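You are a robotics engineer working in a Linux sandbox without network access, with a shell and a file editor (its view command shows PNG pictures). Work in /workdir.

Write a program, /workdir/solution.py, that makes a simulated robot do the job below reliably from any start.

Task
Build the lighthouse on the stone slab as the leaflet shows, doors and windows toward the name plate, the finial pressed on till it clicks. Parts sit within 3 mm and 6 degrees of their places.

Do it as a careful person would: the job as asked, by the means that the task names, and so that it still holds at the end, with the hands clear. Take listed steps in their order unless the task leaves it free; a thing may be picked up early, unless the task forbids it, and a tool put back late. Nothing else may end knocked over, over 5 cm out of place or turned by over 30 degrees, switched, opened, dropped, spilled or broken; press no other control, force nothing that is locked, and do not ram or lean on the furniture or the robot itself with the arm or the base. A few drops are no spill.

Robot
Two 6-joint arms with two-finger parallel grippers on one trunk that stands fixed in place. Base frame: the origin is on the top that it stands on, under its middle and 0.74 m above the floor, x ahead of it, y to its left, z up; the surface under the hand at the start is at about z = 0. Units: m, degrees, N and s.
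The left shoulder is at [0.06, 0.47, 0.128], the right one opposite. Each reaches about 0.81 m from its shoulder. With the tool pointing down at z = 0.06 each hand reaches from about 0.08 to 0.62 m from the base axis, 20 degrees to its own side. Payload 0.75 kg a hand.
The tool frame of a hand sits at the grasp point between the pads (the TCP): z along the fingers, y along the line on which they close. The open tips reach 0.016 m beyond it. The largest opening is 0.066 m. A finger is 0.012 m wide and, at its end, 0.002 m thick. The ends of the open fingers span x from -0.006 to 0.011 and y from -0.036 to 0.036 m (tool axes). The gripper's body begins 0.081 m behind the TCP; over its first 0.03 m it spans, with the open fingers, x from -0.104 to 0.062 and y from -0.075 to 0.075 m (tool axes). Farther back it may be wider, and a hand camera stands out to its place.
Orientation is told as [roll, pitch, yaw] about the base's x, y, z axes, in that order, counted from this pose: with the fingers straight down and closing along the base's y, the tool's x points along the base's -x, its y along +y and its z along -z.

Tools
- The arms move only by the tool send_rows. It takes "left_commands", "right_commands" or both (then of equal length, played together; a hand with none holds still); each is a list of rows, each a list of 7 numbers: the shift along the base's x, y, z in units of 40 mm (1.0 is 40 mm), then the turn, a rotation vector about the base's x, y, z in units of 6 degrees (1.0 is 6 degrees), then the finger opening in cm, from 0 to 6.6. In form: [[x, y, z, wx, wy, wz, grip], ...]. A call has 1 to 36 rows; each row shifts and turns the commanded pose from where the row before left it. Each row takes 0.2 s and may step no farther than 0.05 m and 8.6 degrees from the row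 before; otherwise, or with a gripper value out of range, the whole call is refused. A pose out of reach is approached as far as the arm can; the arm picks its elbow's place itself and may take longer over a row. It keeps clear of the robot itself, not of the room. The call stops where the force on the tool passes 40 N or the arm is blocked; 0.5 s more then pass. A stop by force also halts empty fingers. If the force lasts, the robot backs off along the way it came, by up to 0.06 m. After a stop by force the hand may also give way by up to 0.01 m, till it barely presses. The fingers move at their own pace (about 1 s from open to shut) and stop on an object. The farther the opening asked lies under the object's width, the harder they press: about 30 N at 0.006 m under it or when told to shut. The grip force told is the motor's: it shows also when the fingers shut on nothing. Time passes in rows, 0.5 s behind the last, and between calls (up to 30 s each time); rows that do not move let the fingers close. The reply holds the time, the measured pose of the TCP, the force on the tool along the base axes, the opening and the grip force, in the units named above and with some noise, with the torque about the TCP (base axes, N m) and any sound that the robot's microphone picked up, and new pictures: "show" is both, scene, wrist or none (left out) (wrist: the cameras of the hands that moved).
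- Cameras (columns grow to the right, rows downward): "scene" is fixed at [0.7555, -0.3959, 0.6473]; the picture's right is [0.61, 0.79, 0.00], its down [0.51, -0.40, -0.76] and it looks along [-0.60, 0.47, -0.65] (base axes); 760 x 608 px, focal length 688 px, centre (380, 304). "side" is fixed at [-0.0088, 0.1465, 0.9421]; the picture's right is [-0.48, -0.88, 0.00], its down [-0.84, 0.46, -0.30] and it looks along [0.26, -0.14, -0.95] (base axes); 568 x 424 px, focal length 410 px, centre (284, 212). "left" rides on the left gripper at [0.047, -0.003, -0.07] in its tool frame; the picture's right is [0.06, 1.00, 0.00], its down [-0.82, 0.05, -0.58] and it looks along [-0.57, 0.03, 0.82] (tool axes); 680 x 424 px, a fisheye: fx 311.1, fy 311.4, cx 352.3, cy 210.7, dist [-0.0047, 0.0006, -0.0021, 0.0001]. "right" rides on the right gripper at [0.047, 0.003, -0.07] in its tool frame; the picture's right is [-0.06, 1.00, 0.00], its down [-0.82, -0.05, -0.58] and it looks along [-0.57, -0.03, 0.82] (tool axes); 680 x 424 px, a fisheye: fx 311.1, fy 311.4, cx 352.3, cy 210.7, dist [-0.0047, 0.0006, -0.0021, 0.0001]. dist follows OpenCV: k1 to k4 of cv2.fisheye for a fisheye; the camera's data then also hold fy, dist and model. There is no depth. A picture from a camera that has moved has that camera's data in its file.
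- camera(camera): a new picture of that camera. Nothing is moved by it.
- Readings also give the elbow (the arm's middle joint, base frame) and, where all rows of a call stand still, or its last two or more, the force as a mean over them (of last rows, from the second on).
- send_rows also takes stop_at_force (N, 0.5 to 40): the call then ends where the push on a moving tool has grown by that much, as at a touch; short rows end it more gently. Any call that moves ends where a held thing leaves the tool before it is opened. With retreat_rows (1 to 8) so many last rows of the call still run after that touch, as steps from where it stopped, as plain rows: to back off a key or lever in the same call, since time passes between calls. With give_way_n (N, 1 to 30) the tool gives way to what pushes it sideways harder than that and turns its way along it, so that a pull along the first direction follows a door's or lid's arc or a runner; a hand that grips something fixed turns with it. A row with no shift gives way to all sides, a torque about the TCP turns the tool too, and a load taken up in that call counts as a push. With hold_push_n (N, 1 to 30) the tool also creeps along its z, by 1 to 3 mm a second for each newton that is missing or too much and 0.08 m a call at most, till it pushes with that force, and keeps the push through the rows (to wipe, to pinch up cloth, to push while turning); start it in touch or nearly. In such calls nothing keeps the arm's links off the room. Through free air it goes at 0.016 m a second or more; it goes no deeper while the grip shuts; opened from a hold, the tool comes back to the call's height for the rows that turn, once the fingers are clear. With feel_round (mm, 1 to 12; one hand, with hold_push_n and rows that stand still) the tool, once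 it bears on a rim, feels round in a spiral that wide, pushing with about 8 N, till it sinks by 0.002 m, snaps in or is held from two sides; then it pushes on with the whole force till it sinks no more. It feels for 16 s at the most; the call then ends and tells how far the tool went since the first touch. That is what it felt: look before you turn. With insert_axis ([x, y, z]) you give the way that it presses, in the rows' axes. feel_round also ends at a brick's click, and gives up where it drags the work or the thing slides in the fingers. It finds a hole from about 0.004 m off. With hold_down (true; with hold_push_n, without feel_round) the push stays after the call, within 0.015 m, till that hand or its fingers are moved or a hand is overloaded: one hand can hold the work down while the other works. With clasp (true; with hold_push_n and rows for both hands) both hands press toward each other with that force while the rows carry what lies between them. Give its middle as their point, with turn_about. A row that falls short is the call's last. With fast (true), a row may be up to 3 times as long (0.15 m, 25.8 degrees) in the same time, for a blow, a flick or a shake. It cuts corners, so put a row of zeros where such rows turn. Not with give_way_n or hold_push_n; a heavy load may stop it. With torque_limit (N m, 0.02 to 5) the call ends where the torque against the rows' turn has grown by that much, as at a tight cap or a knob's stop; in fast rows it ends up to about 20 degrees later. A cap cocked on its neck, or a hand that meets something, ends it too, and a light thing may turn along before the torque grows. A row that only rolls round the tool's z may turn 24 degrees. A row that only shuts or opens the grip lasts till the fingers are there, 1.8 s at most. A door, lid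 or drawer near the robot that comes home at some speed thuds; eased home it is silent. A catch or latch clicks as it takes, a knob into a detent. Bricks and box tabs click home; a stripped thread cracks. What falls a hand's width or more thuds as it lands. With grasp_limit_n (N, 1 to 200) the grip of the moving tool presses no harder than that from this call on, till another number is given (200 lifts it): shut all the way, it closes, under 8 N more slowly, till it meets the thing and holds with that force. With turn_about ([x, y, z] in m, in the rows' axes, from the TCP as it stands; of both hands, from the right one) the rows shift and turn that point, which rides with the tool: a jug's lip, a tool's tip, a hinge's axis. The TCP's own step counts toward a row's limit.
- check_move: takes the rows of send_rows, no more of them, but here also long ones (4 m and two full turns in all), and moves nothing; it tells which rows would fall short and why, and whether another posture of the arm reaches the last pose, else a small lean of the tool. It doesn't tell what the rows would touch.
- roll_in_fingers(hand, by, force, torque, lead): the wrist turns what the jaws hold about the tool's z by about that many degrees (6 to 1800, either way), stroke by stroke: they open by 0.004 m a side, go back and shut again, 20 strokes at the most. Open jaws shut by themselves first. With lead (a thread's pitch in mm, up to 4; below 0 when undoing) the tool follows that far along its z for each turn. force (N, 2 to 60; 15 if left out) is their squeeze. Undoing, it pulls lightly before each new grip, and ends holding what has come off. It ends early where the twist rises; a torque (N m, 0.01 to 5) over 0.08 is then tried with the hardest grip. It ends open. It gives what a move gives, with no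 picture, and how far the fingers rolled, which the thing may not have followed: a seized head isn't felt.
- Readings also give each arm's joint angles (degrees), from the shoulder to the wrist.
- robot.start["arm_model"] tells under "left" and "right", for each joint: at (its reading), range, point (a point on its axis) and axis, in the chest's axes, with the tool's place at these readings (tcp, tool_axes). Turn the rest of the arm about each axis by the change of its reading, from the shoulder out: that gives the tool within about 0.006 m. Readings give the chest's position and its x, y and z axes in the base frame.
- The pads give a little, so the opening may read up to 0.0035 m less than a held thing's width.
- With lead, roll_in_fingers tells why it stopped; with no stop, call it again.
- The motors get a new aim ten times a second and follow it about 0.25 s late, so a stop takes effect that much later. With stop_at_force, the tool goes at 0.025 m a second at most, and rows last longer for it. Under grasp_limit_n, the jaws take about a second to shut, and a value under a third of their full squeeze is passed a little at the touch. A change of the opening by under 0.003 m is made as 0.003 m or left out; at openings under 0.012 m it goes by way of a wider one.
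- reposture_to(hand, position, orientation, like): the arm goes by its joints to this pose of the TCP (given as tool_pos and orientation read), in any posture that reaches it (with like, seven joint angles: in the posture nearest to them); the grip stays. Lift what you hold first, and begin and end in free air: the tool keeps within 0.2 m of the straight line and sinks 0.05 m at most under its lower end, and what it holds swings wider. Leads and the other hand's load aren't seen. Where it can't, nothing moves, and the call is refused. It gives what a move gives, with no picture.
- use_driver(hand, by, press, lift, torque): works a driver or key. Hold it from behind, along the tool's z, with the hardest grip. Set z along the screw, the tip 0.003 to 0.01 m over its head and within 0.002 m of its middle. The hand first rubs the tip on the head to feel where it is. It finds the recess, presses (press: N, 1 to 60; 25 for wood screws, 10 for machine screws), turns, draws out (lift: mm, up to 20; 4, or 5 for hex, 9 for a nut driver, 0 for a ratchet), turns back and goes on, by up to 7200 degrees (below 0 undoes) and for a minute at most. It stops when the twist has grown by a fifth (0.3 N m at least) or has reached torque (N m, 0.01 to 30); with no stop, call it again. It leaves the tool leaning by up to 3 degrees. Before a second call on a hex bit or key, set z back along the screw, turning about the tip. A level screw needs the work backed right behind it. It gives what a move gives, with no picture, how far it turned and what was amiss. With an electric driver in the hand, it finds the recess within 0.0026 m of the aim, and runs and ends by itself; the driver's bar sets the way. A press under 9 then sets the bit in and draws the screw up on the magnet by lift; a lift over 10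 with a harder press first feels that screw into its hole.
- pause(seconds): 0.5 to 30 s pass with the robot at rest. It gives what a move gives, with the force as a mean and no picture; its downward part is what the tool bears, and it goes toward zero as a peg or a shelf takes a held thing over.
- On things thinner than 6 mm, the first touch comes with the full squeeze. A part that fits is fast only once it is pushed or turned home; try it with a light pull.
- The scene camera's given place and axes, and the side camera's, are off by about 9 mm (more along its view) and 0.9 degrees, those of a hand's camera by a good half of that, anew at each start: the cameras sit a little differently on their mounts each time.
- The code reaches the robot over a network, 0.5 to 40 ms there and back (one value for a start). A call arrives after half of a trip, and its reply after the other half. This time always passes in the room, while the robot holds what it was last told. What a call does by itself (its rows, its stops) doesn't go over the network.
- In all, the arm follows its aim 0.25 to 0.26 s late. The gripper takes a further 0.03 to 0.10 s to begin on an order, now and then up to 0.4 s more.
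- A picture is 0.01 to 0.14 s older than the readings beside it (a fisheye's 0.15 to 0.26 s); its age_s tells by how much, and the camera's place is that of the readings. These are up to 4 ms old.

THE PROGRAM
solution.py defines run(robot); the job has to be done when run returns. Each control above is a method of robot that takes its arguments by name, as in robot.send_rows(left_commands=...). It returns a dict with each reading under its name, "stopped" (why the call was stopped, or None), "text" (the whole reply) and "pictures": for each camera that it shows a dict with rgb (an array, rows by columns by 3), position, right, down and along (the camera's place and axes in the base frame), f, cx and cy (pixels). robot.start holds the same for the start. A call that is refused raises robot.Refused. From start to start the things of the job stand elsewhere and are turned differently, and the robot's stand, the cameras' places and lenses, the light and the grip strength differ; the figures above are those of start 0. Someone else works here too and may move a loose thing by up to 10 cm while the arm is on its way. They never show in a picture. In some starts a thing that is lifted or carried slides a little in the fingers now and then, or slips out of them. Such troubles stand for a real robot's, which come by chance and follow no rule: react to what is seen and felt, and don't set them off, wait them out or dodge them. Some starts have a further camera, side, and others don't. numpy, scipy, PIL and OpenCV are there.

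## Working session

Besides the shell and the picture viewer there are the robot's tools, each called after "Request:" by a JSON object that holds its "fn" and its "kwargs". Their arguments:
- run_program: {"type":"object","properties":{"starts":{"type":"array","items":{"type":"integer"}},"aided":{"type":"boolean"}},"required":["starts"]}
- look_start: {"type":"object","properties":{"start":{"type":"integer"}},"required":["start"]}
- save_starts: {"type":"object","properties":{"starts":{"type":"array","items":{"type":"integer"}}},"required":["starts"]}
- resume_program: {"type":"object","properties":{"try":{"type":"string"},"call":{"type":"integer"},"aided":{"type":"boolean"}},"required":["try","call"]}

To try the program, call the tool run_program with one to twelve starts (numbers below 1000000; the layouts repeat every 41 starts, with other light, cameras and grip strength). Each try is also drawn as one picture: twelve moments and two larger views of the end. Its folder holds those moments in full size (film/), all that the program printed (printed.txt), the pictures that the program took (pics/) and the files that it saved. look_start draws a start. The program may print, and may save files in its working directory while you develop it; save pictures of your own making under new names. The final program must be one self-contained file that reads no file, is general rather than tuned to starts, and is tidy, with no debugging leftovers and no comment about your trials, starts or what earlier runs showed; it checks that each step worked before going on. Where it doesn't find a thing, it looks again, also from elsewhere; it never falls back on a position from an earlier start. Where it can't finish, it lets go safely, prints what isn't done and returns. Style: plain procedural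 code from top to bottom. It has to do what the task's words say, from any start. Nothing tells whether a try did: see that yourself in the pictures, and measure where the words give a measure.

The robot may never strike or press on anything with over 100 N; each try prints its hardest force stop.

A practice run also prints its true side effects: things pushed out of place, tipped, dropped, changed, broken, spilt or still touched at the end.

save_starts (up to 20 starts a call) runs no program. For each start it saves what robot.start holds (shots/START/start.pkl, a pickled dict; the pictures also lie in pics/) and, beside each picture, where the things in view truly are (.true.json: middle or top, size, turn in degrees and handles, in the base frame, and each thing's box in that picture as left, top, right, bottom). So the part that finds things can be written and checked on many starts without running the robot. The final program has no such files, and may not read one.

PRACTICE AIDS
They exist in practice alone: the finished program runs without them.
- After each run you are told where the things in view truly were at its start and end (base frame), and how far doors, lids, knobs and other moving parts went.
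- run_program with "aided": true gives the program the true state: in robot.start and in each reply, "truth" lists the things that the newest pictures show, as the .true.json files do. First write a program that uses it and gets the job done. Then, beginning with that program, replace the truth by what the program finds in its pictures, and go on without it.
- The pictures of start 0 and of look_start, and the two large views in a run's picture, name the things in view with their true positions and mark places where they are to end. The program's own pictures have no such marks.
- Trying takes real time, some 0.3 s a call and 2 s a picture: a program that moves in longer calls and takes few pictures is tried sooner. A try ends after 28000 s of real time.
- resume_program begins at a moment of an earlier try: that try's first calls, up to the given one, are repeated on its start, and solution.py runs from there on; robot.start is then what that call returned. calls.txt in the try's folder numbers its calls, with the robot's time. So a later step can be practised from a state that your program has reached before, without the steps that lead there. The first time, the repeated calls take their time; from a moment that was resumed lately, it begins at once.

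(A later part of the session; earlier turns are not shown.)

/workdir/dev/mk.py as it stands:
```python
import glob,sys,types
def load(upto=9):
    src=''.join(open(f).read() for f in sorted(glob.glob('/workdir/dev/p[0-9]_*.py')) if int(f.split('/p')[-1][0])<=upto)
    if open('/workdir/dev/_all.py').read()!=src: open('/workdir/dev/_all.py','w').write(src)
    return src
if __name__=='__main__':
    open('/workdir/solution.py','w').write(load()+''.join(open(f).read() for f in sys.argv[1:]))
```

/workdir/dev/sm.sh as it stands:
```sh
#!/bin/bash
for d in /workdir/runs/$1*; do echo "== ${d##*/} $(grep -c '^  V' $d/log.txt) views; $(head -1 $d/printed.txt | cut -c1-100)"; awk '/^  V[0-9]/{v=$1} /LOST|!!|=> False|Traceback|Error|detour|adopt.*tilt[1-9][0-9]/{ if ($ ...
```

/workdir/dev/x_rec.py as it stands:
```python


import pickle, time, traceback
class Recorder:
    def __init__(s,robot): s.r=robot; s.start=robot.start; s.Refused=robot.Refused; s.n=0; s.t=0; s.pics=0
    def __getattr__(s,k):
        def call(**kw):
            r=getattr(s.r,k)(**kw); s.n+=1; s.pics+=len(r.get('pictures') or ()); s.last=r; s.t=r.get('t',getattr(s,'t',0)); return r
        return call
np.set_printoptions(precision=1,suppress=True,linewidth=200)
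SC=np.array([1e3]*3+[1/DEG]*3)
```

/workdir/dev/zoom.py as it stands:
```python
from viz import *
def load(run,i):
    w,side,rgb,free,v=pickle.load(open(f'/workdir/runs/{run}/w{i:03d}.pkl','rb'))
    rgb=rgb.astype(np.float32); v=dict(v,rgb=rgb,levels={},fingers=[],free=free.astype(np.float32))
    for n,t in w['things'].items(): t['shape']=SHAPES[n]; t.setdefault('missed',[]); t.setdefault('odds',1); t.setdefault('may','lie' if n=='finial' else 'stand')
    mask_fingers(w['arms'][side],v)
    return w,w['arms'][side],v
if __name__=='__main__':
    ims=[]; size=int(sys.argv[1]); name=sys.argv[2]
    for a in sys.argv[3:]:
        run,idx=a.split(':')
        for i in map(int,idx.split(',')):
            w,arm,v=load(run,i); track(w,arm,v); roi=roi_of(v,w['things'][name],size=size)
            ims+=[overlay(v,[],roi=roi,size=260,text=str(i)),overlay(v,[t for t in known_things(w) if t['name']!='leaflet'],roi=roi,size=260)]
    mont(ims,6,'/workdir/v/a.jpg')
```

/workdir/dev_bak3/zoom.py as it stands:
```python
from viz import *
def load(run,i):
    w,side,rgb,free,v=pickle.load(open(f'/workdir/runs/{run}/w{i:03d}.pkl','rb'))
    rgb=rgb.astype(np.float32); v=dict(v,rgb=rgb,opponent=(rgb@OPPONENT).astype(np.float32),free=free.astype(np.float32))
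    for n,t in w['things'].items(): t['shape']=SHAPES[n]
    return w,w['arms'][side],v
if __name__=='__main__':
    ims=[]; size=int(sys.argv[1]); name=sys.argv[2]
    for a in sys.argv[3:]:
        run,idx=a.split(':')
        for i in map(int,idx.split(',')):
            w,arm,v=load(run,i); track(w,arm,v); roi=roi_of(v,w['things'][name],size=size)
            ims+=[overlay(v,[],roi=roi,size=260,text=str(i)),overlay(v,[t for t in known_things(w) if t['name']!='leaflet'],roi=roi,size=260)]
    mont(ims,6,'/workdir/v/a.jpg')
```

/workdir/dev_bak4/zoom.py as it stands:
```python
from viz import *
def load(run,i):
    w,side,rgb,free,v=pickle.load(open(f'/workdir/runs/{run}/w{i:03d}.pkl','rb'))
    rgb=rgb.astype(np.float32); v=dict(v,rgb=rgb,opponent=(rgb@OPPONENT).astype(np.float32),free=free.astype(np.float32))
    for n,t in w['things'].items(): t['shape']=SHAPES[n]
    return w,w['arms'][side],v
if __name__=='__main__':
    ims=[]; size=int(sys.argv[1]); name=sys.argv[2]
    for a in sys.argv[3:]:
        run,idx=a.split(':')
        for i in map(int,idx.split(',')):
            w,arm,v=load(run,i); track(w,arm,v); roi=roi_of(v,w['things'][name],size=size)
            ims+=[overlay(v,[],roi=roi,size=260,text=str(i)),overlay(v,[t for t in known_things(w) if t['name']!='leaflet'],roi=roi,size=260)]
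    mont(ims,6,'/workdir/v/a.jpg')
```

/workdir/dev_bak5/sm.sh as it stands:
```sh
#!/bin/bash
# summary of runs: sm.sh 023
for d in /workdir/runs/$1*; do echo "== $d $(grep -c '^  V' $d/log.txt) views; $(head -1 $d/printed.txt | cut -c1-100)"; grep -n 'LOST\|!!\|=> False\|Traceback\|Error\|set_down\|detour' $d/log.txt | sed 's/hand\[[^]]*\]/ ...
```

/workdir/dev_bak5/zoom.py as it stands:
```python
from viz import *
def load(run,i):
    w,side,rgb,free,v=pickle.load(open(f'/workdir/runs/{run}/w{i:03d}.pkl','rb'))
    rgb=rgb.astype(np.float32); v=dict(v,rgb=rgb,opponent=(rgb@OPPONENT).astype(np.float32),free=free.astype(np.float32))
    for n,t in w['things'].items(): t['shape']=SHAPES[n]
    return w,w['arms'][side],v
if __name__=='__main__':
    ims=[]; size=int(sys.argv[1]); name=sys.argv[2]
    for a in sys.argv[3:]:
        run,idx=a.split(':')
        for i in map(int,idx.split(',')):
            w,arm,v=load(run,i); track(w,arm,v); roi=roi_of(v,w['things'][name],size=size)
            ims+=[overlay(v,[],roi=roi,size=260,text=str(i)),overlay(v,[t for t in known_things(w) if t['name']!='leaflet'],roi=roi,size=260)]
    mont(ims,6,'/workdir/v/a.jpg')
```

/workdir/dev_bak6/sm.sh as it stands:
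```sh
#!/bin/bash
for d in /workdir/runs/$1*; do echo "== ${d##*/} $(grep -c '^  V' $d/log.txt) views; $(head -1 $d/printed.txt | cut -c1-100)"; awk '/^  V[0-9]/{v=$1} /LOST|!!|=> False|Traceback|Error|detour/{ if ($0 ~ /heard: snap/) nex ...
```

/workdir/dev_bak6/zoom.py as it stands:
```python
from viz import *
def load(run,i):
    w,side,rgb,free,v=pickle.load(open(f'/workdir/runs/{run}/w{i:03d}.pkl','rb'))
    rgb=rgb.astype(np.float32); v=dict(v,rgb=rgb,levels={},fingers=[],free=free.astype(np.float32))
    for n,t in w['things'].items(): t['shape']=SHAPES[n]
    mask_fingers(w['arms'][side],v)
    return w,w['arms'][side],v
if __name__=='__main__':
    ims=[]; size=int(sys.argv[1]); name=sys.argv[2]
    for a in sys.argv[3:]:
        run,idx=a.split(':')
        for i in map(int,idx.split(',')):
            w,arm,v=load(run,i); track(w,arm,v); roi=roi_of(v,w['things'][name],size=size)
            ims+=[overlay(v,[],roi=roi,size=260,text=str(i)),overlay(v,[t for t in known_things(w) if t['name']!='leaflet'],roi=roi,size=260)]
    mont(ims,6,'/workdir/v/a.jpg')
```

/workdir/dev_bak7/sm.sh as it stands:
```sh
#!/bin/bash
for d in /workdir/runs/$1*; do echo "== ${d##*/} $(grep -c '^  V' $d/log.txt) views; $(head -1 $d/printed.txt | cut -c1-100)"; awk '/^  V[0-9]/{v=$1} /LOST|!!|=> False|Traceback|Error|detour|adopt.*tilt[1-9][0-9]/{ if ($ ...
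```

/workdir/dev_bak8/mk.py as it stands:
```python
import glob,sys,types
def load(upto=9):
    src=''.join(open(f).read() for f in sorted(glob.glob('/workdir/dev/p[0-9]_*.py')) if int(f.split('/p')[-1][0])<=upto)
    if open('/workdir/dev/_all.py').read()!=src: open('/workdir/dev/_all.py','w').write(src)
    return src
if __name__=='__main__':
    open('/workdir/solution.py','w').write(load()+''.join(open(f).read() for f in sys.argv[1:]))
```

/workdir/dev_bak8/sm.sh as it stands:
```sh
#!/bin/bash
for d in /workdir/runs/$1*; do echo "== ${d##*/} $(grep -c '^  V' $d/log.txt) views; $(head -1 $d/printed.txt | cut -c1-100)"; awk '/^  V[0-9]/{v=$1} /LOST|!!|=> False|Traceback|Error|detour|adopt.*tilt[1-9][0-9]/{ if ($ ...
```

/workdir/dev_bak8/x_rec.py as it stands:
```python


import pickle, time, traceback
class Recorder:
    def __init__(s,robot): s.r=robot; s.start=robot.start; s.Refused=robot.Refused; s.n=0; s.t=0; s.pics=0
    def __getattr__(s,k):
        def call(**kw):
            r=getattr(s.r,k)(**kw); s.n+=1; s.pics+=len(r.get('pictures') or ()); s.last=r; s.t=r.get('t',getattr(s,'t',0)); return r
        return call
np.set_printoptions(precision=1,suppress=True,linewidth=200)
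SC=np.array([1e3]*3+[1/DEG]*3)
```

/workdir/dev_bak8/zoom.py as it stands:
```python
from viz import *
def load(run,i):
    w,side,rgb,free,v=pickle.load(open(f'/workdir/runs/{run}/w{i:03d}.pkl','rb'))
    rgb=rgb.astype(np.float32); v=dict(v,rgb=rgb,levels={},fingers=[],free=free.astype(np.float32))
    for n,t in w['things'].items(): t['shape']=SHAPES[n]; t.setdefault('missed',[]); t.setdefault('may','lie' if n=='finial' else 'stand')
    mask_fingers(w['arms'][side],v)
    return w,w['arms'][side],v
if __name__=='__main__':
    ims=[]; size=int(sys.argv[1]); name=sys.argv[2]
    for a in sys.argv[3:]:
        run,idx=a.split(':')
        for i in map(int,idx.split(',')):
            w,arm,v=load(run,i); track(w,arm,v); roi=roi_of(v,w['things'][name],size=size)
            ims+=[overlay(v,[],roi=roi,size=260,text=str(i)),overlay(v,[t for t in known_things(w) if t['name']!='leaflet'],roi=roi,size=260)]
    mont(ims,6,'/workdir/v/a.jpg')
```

```bash
cd /workdir && python3 dev/mk.py dev/x_rec.py dev/x_dbg.py && python3 -c "import solution" && rm -rf dev_bak9 && cp -r dev dev_bak9 && df -h /workdir | tail -1
```

```text
/dev/vda        252G  8.8G   73G  11% /
```

Request:
{"fn": "run_program", "kwargs": {"starts": [13524,13607,11909,10418,10708,13938]}}

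```text
start 13524: the program ran to its end; ended at 1126 s after 736 calls; force stops 0; side effects: none; picture: runs/037_start13524/film.png
truly, at the start (base frame, m): stone slab middle [0.332, 0.046, 0.023], turned 0.0 degrees; door drum middle [0.341, 0.361, 0.027], turned -85.0 degrees; wide red drum middle [0.245, 0.257, 0.027], turned -85.0 degrees; window drum middle [0.237, 0.352, 0.027], turned -85.0 degrees; narrow red drum middle [0.349, 0.266, 0.027], turned -85.0 degrees; black gallery middle [0.38, -0.114, 0.017], turned -88.0 degrees; yellow lamp middle [0.365, -0.17, 0.019], turned 165.0 degrees; clear lantern middle [0.387, -0.232, 0.023], turned -88.0 degrees; green dome middle [0.313, -0.114, 0.022], turned -88.0 degrees; white cottage middle [0.25, -0.126, 0.021], turned -88.0 degrees; red roof middle [0.254, -0.221, 0.021], turned -88.0 degrees; orange life ring middle [0.322, -0.234, 0.01], turned -88.0 degrees; brass finial middle [0.325, -0.174, 0.016], turned -88.0 degrees; lantern tray middle [0.32, -0.174, 0.008], turned -88.0 degrees; lighthouse leaflet middle [0.595, 0.076, 0.133], turned -93.0 degrees; tower tray middle [0.296, 0.307, 0.008], turned -85.0 degrees
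truly, at the end (base frame, m): stone slab middle [0.332, 0.046, 0.023], turned 0.0 degrees; door drum middle [0.295, 0.055, 0.046], turned -1.0 degrees; wide red drum middle [0.295, 0.055, 0.082], turned -86.0 degrees; window drum middle [0.296, 0.054, 0.118], turned -1.0 degrees; narrow red drum middle [0.296, 0.054, 0.154], turned -86.0 degrees; black gallery middle [0.296, 0.054, 0.18], turned -88.0 degrees; yellow lamp middle [0.296, 0.053, 0.195], turned 150.0 degrees; clear lantern middle [0.296, 0.054, 0.199], turned -102.0 degrees; green dome middle [0.296, 0.054, 0.227], turned -117.0 degrees; white cottage middle [0.377, 0.067, 0.04], turned -1.0 degrees; red roof middle [0.377, 0.067, 0.065], turned -1.0 degrees; orange life ring middle [0.38, 0.009, 0.029], turned -87.0 degrees; brass finial middle [0.296, 0.054, 0.247], turned -90.0 degrees; tower tray middle [0.296, 0.307, 0.008], turned -85.0 degrees; toy boat middle [0.25, 0.6, 0.018], turned -20.0 degrees; lantern tray middle [0.32, -0.174, 0.008], turned -88.0 degrees
The lighthouse is built and the finial has clicked.
pics 98 cpu 201

start 13607: the program ran to its end; ended at 1705 s after 907 calls; force stops 0; side effects: lh finial on the floor; picture: runs/037_start13607/film.png
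truly, at the start (base frame, m): stone slab middle [0.321, 0.059, 0.023], turned -91.0 degrees; door drum middle [0.353, 0.346, 0.027], turned -82.0 degrees; wide red drum middle [0.263, 0.237, 0.027], turned -82.0 degrees; window drum middle [0.249, 0.331, 0.027], turned -82.0 degrees; narrow red drum middle [0.366, 0.252, 0.027], turned -82.0 degrees; black gallery middle [0.378, -0.101, 0.017], turned -86.0 degrees; yellow lamp middle [0.39, -0.163, 0.019], turned -86.0 degrees; clear lantern middle [0.389, -0.218, 0.023], turned -86.0 degrees; green dome middle [0.311, -0.103, 0.022], turned -86.0 degrees; white cottage middle [0.249, -0.118, 0.021], turned -86.0 degrees; red roof middle [0.256, -0.213, 0.021], turned -86.0 degrees; orange life ring middle [0.324, -0.223, 0.01], turned -86.0 degrees; brass finial middle [0.294, -0.149, 0.012], turned -66.0 degrees; lantern tray middle [0.32, -0.163, 0.008], turned -86.0 degrees; tower tray middle [0.31, 0.289, 0.008], turned -82.0 degrees; lighthouse leaflet middle [0.598, 0.017, 0.133], turned -90.0 degrees
truly, at the end (base frame, m): stone slab middle [0.321, 0.059, 0.023], turned -91.0 degrees; door drum middle [0.33, 0.096, 0.046], turned -92.0 degrees; wide red drum middle [0.33, 0.096, 0.082], turned -83.0 degrees; window drum middle [0.33, 0.096, 0.118], turned -91.0 degrees; narrow red drum middle [0.33, 0.096, 0.154], turned -83.0 degrees; black gallery middle [0.33, 0.097, 0.18], turned -127.0 degrees; yellow lamp middle [0.33, 0.097, 0.195], turned 20.0 degrees; clear lantern middle [0.33, 0.096, 0.199], turned -115.0 degrees; green dome middle [0.33, 0.096, 0.227], turned -86.0 degrees; white cottage middle [0.342, 0.013, 0.04], turned -91.0 degrees; red roof middle [0.342, 0.012, 0.065], turned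 -91.0 degrees; orange life ring middle [0.284, 0.011, 0.029], turned -86.0 degrees; brass finial middle [-0.199, -0.144, -0.727], turned -21.0 degrees; tower tray middle [0.31, 0.289, 0.008], turned -82.0 degrees; toy boat middle [0.25, 0.6, 0.018], turned -20.0 degrees; lantern tray middle [0.322, -0.162, 0.008], turned -86.0 degrees
Not done: finial
pics 145 cpu 313

start 11909: the program ran to its end; ended at 1152 s after 791 calls; force stops 0; side effects: none; picture: runs/037_start11909/film.png
truly, at the start (base frame, m): stone slab middle [0.344, 0.08, 0.023], turned -162.0 degrees; door drum middle [0.369, 0.354, 0.027], turned -93.0 degrees; wide red drum middle [0.26, 0.264, 0.027], turned -93.0 degrees; window drum middle [0.264, 0.359, 0.027], turned -93.0 degrees; narrow red drum middle [0.365, 0.259, 0.027], turned -93.0 degrees; black gallery middle [0.392, -0.112, 0.017], turned -90.0 degrees; yellow lamp middle [0.4, -0.175, 0.019], turned -90.0 degrees; clear lantern middle [0.395, -0.23, 0.023], turned -90.0 degrees; green dome middle [0.325, -0.11, 0.022], turned -90.0 degrees; white cottage middle [0.262, -0.12, 0.021], turned -90.0 degrees; red roof middle [0.262, -0.215, 0.021], turned -90.0 degrees; orange life ring middle [0.33, -0.23, 0.01], turned -90.0 degrees; brass finial middle [0.316, -0.051, 0.007], turned -82.0 degrees; lantern tray middle [0.33, -0.17, 0.008], turned -90.0 degrees; tower tray middle [0.317, 0.306, 0.008], turned -93.0 degrees; lighthouse leaflet middle [0.577, 0.029, 0.133], turned -90.0 degrees
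truly, at the end (base frame, m): stone slab middle [0.344, 0.08, 0.023], turned -162.0 degrees; door drum middle [0.381, 0.084, 0.046], turned -164.0 degrees; wide red drum middle [0.382, 0.085, 0.082], turned -95.0 degrees; window drum middle [0.382, 0.085, 0.118], turned -162.0 degrees; narrow red drum middle [0.382, 0.084, 0.154], turned -93.0 degrees; black gallery middle [0.382, 0.084, 0.18], turned 0.0 degrees; yellow lamp middle [0.382, 0.083, 0.195], turned 30.0 degrees; clear lantern middle [0.382, 0.083, 0.199], turned -120.0 degrees; green dome middle [0.382, 0.082, 0.227], turned -92.0 degrees; white cottage middle [0.308, 0.046, 0.04], turned -162.0 degrees; red roof middle [0.309, 0.046, 0.065], turned -163.0 degrees; orange life ring middle [0.287, 0.099, 0.029], turned -76.0 degrees; brass finial middle [0.382, 0.082, 0.247], turned -78.0 degrees; tower tray middle [0.317, 0.306, 0.008], turned -93.0 degrees; toy boat middle [0.25, 0.6, 0.018], turned -20.0 degrees; lantern tray middle [0.33, -0.17, 0.008], turned -90.0 degrees
The lighthouse is built and the finial has clicked.
pics 111 cpu 180

start 10418: the program ran to its end; ended at 1167 s after 762 calls; force stops 0; side effects: none; picture: runs/037_start10418/film.png
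truly, at the start (base frame, m): stone slab middle [0.311, 0.053, 0.023], turned 83.0 degrees; door drum middle [0.375, 0.361, 0.027], turned -90.0 degrees; wide red drum middle [0.271, 0.265, 0.027], turned -90.0 degrees; window drum middle [0.27, 0.36, 0.027], turned -90.0 degrees; narrow red drum middle [0.376, 0.266, 0.027], turned -90.0 degrees; black gallery middle [0.394, -0.111, 0.017], turned -90.0 degrees; yellow lamp middle [0.354, -0.173, 0.019], turned -128.0 degrees; clear lantern middle [0.397, -0.229, 0.023], turned -90.0 degrees; green dome middle [0.327, -0.109, 0.022], turned -90.0 degrees; white cottage middle [0.256, -0.139, 0.021], turned -179.0 degrees; red roof middle [0.264, -0.214, 0.021], turned -90.0 degrees; orange life ring middle [0.332, -0.229, 0.01], turned -90.0 degrees; brass finial middle [0.245, -0.08, 0.012], turned 159.0 degrees; lantern tray middle [0.332, -0.169, 0.008], turned -90.0 degrees; tower tray middle [0.326, 0.31, 0.008], turned -90.0 degrees; lighthouse leaflet middle [0.586, 0.096, 0.133], turned -86.0 degrees
truly, at the end (base frame, m): stone slab middle [0.311, 0.053, 0.023], turned 83.0 degrees; door drum middle [0.299, 0.018, 0.046], turned 84.0 degrees; wide red drum middle [0.299, 0.018, 0.082], turned -90.0 degrees; window drum middle [0.299, 0.018, 0.118], turned 84.0 degrees; narrow red drum middle [0.299, 0.018, 0.154], turned -89.0 degrees; black gallery middle [0.299, 0.018, 0.18], turned -104.0 degrees; yellow lamp middle [0.299, 0.017, 0.195], turned -127.0 degrees; clear lantern middle [0.299, 0.018, 0.199], turned -90.0 degrees; green dome middle [0.298, 0.017, 0.227], turned -89.0 degrees; white cottage middle [0.295, 0.101, 0.04], turned 83.0 degrees; red roof middle [0.295, 0.102, 0.065],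 turned -97.0 degrees; orange life ring middle [0.353, 0.096, 0.029], turned -74.0 degrees; brass finial middle [0.298, 0.017, 0.247], turned -152.0 degrees; tower tray middle [0.326, 0.31, 0.008], turned -90.0 degrees; toy boat middle [0.25, 0.6, 0.018], turned -20.0 degrees; lantern tray middle [0.331, -0.167, 0.008], turned -90.0 degrees
The lighthouse is built and the finial has clicked.
pics 110 cpu 195

start 10708: the program ran to its end; ended at 1170 s after 772 calls; force stops 0; side effects: none; picture: runs/037_start10708/film.png
truly, at the start (base frame, m): stone slab middle [0.354, 0.066, 0.023], turned -87.0 degrees; door drum middle [0.36, 0.345, 0.027], turned -98.0 degrees; wide red drum middle [0.243, 0.266, 0.027], turned -98.0 degrees; window drum middle [0.256, 0.36, 0.027], turned -98.0 degrees; narrow red drum middle [0.347, 0.251, 0.027], turned -98.0 degrees; black gallery middle [0.392, -0.112, 0.017], turned -90.0 degrees; yellow lamp middle [0.4, -0.175, 0.019], turned -90.0 degrees; clear lantern middle [0.395, -0.23, 0.023], turned -90.0 degrees; green dome middle [0.325, -0.11, 0.022], turned -90.0 degrees; white cottage middle [0.262, -0.12, 0.021], turned -90.0 degrees; red roof middle [0.262, -0.215, 0.021], turned -90.0 degrees; orange life ring middle [0.33, -0.23, 0.01], turned -90.0 degrees; brass finial middle [0.33, -0.057, 0.007], turned -38.0 degrees; lantern tray middle [0.33, -0.17, 0.008], turned -90.0 degrees; tower tray middle [0.304, 0.303, 0.008], turned -98.0 degrees; lighthouse leaflet middle [0.596, 0.072, 0.133], turned -87.0 degrees
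truly, at the end (base frame, m): stone slab middle [0.354, 0.066, 0.023], turned -87.0 degrees; door drum middle [0.361, 0.103, 0.046], turned -87.0 degrees; wide red drum middle [0.361, 0.103, 0.082], turned -99.0 degrees; window drum middle [0.362, 0.103, 0.118], turned -86.0 degrees; narrow red drum middle [0.362, 0.103, 0.154], turned -98.0 degrees; black gallery middle [0.361, 0.102, 0.18], turned -165.0 degrees; yellow lamp middle [0.361, 0.102, 0.195], turned 16.0 degrees; clear lantern middle [0.362, 0.103, 0.199], turned -91.0 degrees; green dome middle [0.362, 0.103, 0.227], turned -90.0 degrees; white cottage middle [0.378, 0.022, 0.04], turned -87.0 degrees; red roof middle [0.378, 0.021, 0.065], turned -87.0 degrees; orange life ring middle [0.32, 0.016, 0.029], turned -75.0 degrees; brass finial middle [0.362, 0.103, 0.247], turned 86.0 degrees; tower tray middle [0.304, 0.303, 0.008], turned -98.0 degrees; lantern tray middle [0.327, -0.177, 0.008], turned -89.0 degrees
The lighthouse is built and the finial has clicked.
pics 107 cpu 236

start 13938: the program ran to its end; ended at 1209 s after 824 calls; force stops 0; side effects: none; picture: runs/037_start13938/film.png
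truly, at the start (base frame, m): stone slab middle [0.321, 0.068, 0.023], turned -85.0 degrees; door drum middle [0.377, 0.37, 0.027], turned -87.0 degrees; wide red drum middle [0.277, 0.27, 0.027], turned -87.0 degrees; window drum middle [0.272, 0.364, 0.027], turned -87.0 degrees; narrow red drum middle [0.382, 0.275, 0.027], turned -87.0 degrees; black gallery middle [0.392, -0.112, 0.017], turned -90.0 degrees; yellow lamp middle [0.311, -0.056, 0.014], turned -3.0 degrees; clear lantern middle [0.395, -0.23, 0.023], turned -90.0 degrees; green dome middle [0.325, -0.11, 0.022], turned -90.0 degrees; white cottage middle [0.262, -0.12, 0.021], turned -90.0 degrees; red roof middle [0.262, -0.215, 0.021], turned -90.0 degrees; orange life ring middle [0.33, -0.23, 0.01], turned -90.0 degrees; brass finial middle [0.358, -0.053, 0.007], turned 81.0 degrees; lantern tray middle [0.33, -0.17, 0.008], turned -90.0 degrees; tower tray middle [0.33, 0.318, 0.008], turned -87.0 degrees; lighthouse leaflet middle [0.567, 0.132, 0.133], turned -90.0 degrees
truly, at the end (base frame, m): stone slab middle [0.32, 0.066, 0.023], turned -86.0 degrees; door drum middle [0.325, 0.104, 0.046], turned -86.0 degrees; wide red drum middle [0.325, 0.104, 0.082], turned -89.0 degrees; window drum middle [0.325, 0.104, 0.118], turned -86.0 degrees; narrow red drum middle [0.326, 0.104, 0.154], turned -87.0 degrees; black gallery middle [0.325, 0.103, 0.18], turned -136.0 degrees; yellow lamp middle [0.325, 0.103, 0.195], turned -28.0 degrees; clear lantern middle [0.325, 0.103, 0.199], turned -120.0 degrees; green dome middle [0.325, 0.102, 0.227], turned -89.0 degrees; white cottage middle [0.344, 0.022, 0.04], turned -86.0 degrees; red roof middle [0.344, 0.022, 0.065], turned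 -86.0 degrees; orange life ring middle [0.287, 0.015, 0.029], turned -86.0 degrees; brass finial middle [0.325, 0.102, 0.247], turned -52.0 degrees; tower tray middle [0.33, 0.318, 0.008], turned -87.0 degrees; toy boat middle [0.25, 0.6, 0.018], turned -20.0 degrees; lantern tray middle [0.328, -0.174, 0.008], turned -88.0 degrees
The lighthouse is built and the finial has clicked.
pics 113 cpu 227
```

```bash
cd /workdir && dev/sm.sh 037 150 12; grep -n "PLAN finial" runs/037_start13607/log.txt; awk '/PLAN finial/{f=1} f' runs/037_start13607/log.txt | head -70 | cut -c1-200
```

```text
== 037_start10418 110 views; The lighthouse is built and the finial has clicked.
V42  close_on window drum => False 1.0s
V89  !! NARROW next_move 3.7
V89  !! NARROW next_move 4.5
V89  !! NARROW next_move 6.6
V89  !! NARROW next_move 3.5
V89 PLAN finial right 5.5 pick 35 place 37 w14 open19 to [ 318.6 -169.3 12. ] detour up0.0>0.0
V89  !! NARROW travel 0.3
== 037_start10708 107 views; The lighthouse is built and the finial has clicked.
V86 PLAN finial right 4.0 pick -30 place 57 w14 open18 to [ 379.3 -129.8 5. ] detour up0.1>1.0
V89  close_on finial => False 6.4s
V89  !! NARROW next_move 0.4
V89 PLAN finial right 5.3 pick 25 place 25 w21 open31 to [263.4 -12.3 7. ] detour up0.0>0.0
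V97  !! NARROW travel 1.1
== 037_start11909 111 views; The lighthouse is built and the finial has clicked.
V86 PLAN finial right 5.3 pick 20 place 18 w14 open24 to [ 288.5 -153. 12. ] detour up0.0>0.0
V93  !! SLID finial [-0.6 1.8 -3.1 16.9 4.5 -0.7]
V94  !! c 662 ['right SHORT: row 33 (row 33: the arm is stretched; short by 0.011 m and 3.0 degrees)']
V94  !! SLID finial [ -0.2 -4.1 -3.4 -22.3 0. 0.3]
V95  fit_in finial => False w13.5 q[ 54. 57. 1. 18. 93. 151.] 1.6s
V100  !! c 705 ['right SHORT: row 15 (row 15: joint 5 at its end (1 is at the shoulder); short by 0.007 m and 0.0 degrees)']
V103 LOST lantern'] 0.6s
== 037_start13524 98 views; The lighthouse is built and the finial has clicked.
V3 SURVEY !! NO slab;
V22 LOST window drum'] 1.1s
== 037_start13607 145 views; Not done: finial
V84  !! SLID dome [-0.3 -0. -3.6 0.2 1.3 0. ]
V96  !! SLID finial [-0.2 3.3 1.8 16.9 0.5 0.1]
V97  !! c 682 ['heard: thud, thud']
== 037_start13938 113 views; The lighthouse is built and the finial has clicked.
  !! c 2 ['right SHORT: row 2 (row 2: joint 5 at its end (1 is at the shoulder); short by 0.005 m and 0.0 degrees)']
V74  close_on lamp => False 10.8s
V95 PLAN finial right 5.6 pick 25 place 25 w22 open27 to [ 377.8 -134.6 12. ] detour up0.1>0.0
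494:PLAN finial right 5.1 pick -35 place 51 w14 open24 to [331.2  93.6 236.7] 
PLAN finial right 5.1 pick -35 place 51 w14 open24 to [331.2  93.6 236.7] 
  travel finial => True w65.9 q[ -8.   0.  72.  -2. 109.  -7.] 0.1s
  travel finial => True w65.9 q[ 69.  42.  73. -23.  90. -39.] 0.1s
  V89 r t856 c610 hand[-0.2 -0.4 -0.3 -0.1 -0.1 -0. ] part[ 0.1  0.7 -0.   0.   0.  -0. ] 0.65/52 base 0.00/0  1.5s
      s [  7.2 -12.8   0.    0.1  -1.1   0.4] -> [  5.8 -13.   -7.3  -1.   -0.7   0.3] F [ 3.6  7.9 -1.2] 
      s [  1.3  -0.3 -12.7   0.9  -0.5   0.1] -> [ 1.8  0.2 -9.   1.4 -0.8  0.2] F [2.5 6.3 0.1] 
      s [ 0.  -0.5 -5.5 -0.2  0.1  0. ] -> [-0.3 -0.6 -3.1  0.2 -0.1  0. ] F [ 1.   4.3 -0.4] 
  V90 r t864 c616 hand[-0.1  0.  -0.1 -0.   0.  -0. ] part[-0.  0. -0.  0.  0.  0.] 0.65/46 base 0.00/0  0.1s
      s [  0.2  -0.  -20.6  -0.4   0.1   0. ] -> [  0.3   0.9 -15.9   0.7  -0.2  -0.2] F [-0.3  0.6  3. ] 
      s [ 0.  -0.7 -7.8 -1.   0.3  0.1] -> [ 0.4 -1.6 -7.9 -0.7  0.1  0.5] F [-0.4  1.   3.3] 
      s [-0.3  0.4 -1.2 -0.4  0.2 -0.2] -> [-0.3 -0.3 -1.4 -0.2  0.1 -0. ] F [-0.9 -1.   4.9] 
      s [-0.1  0.6  0.  -0.3  0.1 -0.2] -> [ 0.  -0.  -0.1 -0.  -0.   0. ] F [-2.9 -3.2  4.5] 
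      s [-0.1  0.6  0.  -0.3  0.1 -0.2] -> [ 0.   0.   0.  -0.1 -0.   0.1] F [-3.6 -5.7  5.7] 
      s [-0.1  0.6  0.  -0.2  0.2 -0.3] -> [-0.   0.1  0.  -0.1 -0.  -0.1] F [-2.7 -5.9  5.8] 
      s [-0.1  0.6  0.  -0.2  0.2 -0.2] -> [-0.   0.   0.  -0.   0.1 -0.1] F [-2.6 -6.3  5. ] 
      s [-0.1  0.6  0.  -0.1  0.1 -0.2] -> [ 0.2  0.1 -0.1 -0.3  0.  -0. ] F [-2.8 -7.5  6.2] 
  close_on finial => True  2.0s
  V91 r t874 c628 hand[-0.2 -0.2  0.  -0.  -0.  -0. ] part[-0.2  0.3 -0.4  0.5  0.2  0.1] 0.52/53 base 0.00/0  0.3s
  travel finial => True w13.7 q[ 56.  41.  37.  30.  62. -36.] 0.5s
  V92 r t886 c632 hand[-0.2  0.1  0.5  0.1 -0.  -0. ] part[-0.2  0.7  0.3 -0.8 -0.2  0. ] 0.47/51 base 0.65/130 REL[ 2.1  3.8 31.4 -2.1  1.4  0. ]  0.5s
      s [ -2.   -3.6 -10.    1.7  -1.1  -0. ] -> [-3.1 -3.  -8.3  1.6 -1.2  0.3] F [ 7.1 10.3  2.8] 
      s [ 0.8 -0.6 -7.6  0.4 -0.2 -0.3] -> [ 1.2 -1.7 -8.6 -0.1  0.1 -0. ] F [ 6.3 10.1  2.6] 
      s [-0.1  0.6 -0.   0.4 -0.2 -0.3] -> [-0.   0.   0.3  0.1 -0.   0. ] F [ 7.  10.1  3.1] 
      s [-0.1  0.6 -0.4  0.3 -0.2 -0.3] -> [-0.  -0.1  0.   0.   0.   0. ] F [4.8 6.1 1.1] 
      s [-0.1  0.7 -0.2  0.3 -0.2 -0.3] -> [ 0.3  0.5  0.3  0.1 -0.1 -0.1] F [4.6 7.2 1.1] 
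  V93 r t891 c639 hand[0.1 0.3 0.  0.  0.  0. ] part[ 0.1  0.5 -0.  -0.1 -0.   0. ] 0.50/50 base 0.55/182 REL[ 0.7  0.3 15.  -0.4  0.2 -0. ]  0.5s
      s [-0.5 -0.3 -1.5  0.   0.   0. ] -> [-0.1 -0.4 -2.7 -0.1  0.1 -0.1] F [ 7.2 10.4  3.1] 
      s [-0.4 -0.1 -1.5  0.   0.   0. ] -> [-0.6 -0.5 -1.6  0.   0.1  0.1] F [ 7.7 10.2  3.1] 
      s [-0.   0.2 -1.5  0.   0.   0. ] -> [ 0.3  0.3 -0.1  0.1 -0.1 -0.1] F [7.2 9.6 2.1] 
      s [-0.2  0.  -1.5  0.   0.   0. ] -> [ 0.1  0.1 -0.2  0.   0.   0. ] F [6.3 9.1 3.6] 
      s [-0.3 -0.  -1.5  0.   0.   0. ] -> [ 0.2 -0.2 -3.  -0.1  0.1 -0. ] F [ 7.4 10.4  3.4] 
      s [-0.4  0.1 -0.4  0.   0.   0. ] -> [-0.   0.   0.   0.1 -0.   0. ] F [7.2 9.2 2.3] 
      s [-0.4  0.1 -0.4  0.   0.   0. ] -> [-0.1 -0.1 -0.  -0.  -0.1 -0.1] F [ 7.9 10.4  2.9] 
      s [-0.4  0.1 -0.4  0.   0.   0. ] -> [-0.9  0.7 -0.6  0.1 -0.   0. ] F [7.8 9.7 3.4] 
      s [ 0.2 -0.3 -0.4  0.   0.   0. ] -> [-0.  -0.  -0.1  0.   0.   0. ] F [ 8.3 10.3  3.2] 
      s [ 0.2 -0.3 -0.4  0.   0.   0. ] -> [-0.4 -0.4 -0.3 -0.  -0.1  0.1] F [6.8 9.7 3.7] 
      s [ 0.4 -0.1 -1.5  0.   0.   0. ] -> [-0.2  0.  -0.5  0.1 -0.   0.1] F [ 7.6 10.1  3.3] 
      s [ 0.6 -0.1 -1.5  0.   0.   0. ] -> [-0.3 -0.3  0.1  0.1 -0.1  0. ] F [7.8 9.8 3.5] 
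      s [ 0.7  0.1 -1.5  0.   0.   0. ] -> [-0.1  0.2 -0.1  0.2 -0.1  0. ] F [6.  9.3 3.9] 
      s [ 0.8 -0.  -1.5  0.   0.   0. ] -> [-0.  -0.   0.   0.   0.   0.1] F [5.1 5.9 3.2] 
  V94 r t904 c656 hand[ 0.3  0.  -0.1 -0.1  0.1 -0. ] part[ 0.3  0.3 -0.2  0.4  0.1 -0. ] 0.48/49 base 0.46/170 REL[-0.7  0.9  5.8  0.5  0.2  0. ]  0.4s
  V95 r t906 c659 hand[ 0.1 -0.   0.1 -0.  -0.  -0. ] part[ 0.2  0.3  0.   0.2 -0.3 -0.1] 0.49/50 base 0.66/123 REL[-2.  -0.7 36.4  1.1 -0.3 -0. ]  0.3s
      s [  1.4   0.5 -18.3  -0.9   0.2   0. ] -> [  2.1  -0.4 -13.   -0.6  -0.3  -0.2] F [-1.3 -1.   0.5] 
      s [-0.   0.7 -7.9 -0.4  0.4  0.1] -> [ 0.2  0.6 -5.  -0.2 -0.1  0.1] F [0.  0.9 2.2] 
      s [-0.2  0.3 -3.9 -0.2  0.5  0. ] -> [-0.2 -0.2 -5.7 -0.2  0.2  0. ] F [1.2 1.3 2.3] 
  V96 r t910 c664 hand[-0.  0.  0. -0.  0.  0.] part[-0.1 -0.1  0.1 -0.3  0.1  0. ] 0.49/50 base 0.55/181 REL[-0.1 -0.6 12.6 -0.2 -0.3  0. ]  0.4s
      s [ 0.   0.4 -1.5  0.   0.   0. ] -> [ 0.1  0.3 -1.7  0.   0.   0. ] F [1.  1.4 1.7] 
      s [-0.   0.2 -1.5  0.   0.   0. ] -> [ 0.2  0.2 -0.5  0.1 -0.1 -0.1] F [ 0.6 -0.4  1.3] 
      s [-0.2  0.  -1.5  0.   0.   0. ] -> [ 0.4  0.   0.   0.1 -0.1 -0.1] F [0.5 1.6 2.1] 
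      s [-0.4  0.  -1.5  0.   0.   0. ] -> [-0.1  0.4 -3.2  0.   0.1 -0. ] F [1.7 2.8 3.2] 
      s [-0.4 -0.2 -0.4  0.   0.   0. ] -> [-0.  0. -0.  0. -0. -0.] F [1.6 2.7 4.2] 
      s [-0.4 -0.2 -0.4  0.   0.   0. ] -> [-0.   0.6  0.   0.2  0.1 -0. ] F [3.  3.7 5.4] 
      s [-0.4 -0.6 -0.4  0.   0.   0. ] -> [-0.1  0.1 -0.1  0.2  0.2 -0.2] F [3.9 5.7 7.7] 
      s [-0.3 -0.6 -0.4  0.   0.   0. ] -> [ 0.  0. -0.  0.  0. -0.] F [4.8 6.3 8.6] 
      s [-0.3 -0.6 -0.4  0.   0.   0. ] -> [-0.1 -0.8 -0.3 -0.1  0.   0. ] F [5.7 6.9 8.4] 
      s [-0.2 -0.1 -0.4  0.   0.   0. ] -> [-0.2 -0.5 -0.4  0.2 -0.1 -0.1] F [5.5 6.8 8. ] 
      s [-0.1  0.2 -0.4  0.   0.   0. ] -> [ 0.1 -0.1 -0.1  0.   0.1 -0. ] F [2.2 4.  7.1] 
      s [-0.1  0.3 -1.5  0.   0.   0. ] -> [ 0.1  0.1 -0.1 -0.  -0.1  0. ] F [5.4 5.8 7.8] 
      s [-0.2  0.2 -1.5  0.   0.   0. ] -> [-0.2 -0.2 -3.1 -0.1  0.1  0.1] F [2.8 3.2 6.5] 
      s [-0.1  0.2 -2.5  0.   0.   0. ] -> [-0.5 -0.4 -3.8 -0.3  0.  -0.1] F [3.  2.5 5.2] 
    !! SLID finial [-0.2  3.3  1.8 16.9  0.5  0.1]
  V97 r t922 c680 hand[ 0.5 -0.4 -0.7  0.   0.   0. ] part[ 0.2  2.8  1.3 17.8  0.7  0.1] 0.21/61 base 0.30/136 REL[-0.2 -2.4  0.6 18.   0.7  0. ]  0.7s
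  fit_in finial => True w13.7 q[ 56.  36.  52.  35.  51. -44.] 4.0s
    !! c 682 ['heard: thud, thud']
  V98 r t928 c685 hand[-0.  -0.   0.1 -0.  -0.  -0. ]  2.0s
  see_on_seat finial => None w65.9 q[ 55.  35.  48.  32.  59. -41.] 2.3s
  carry finial => None  12.8s
  travel finial => True w65.9 q[ 81.  43.  54. -14.  75.  66.] 0.6s
  V99 r t942 c690 hand[-0.5 -0.7  0.6 -0.3  0.1 -0.1]  2.7s
  look_at finial => None  3.3s
```

```bash
cd /workdir/dev && export OMP_NUM_THREADS=1 && python3 zoom.py 150 finial 037_start13607:91,93,94,95,96,97
```

```text
(no output)
```

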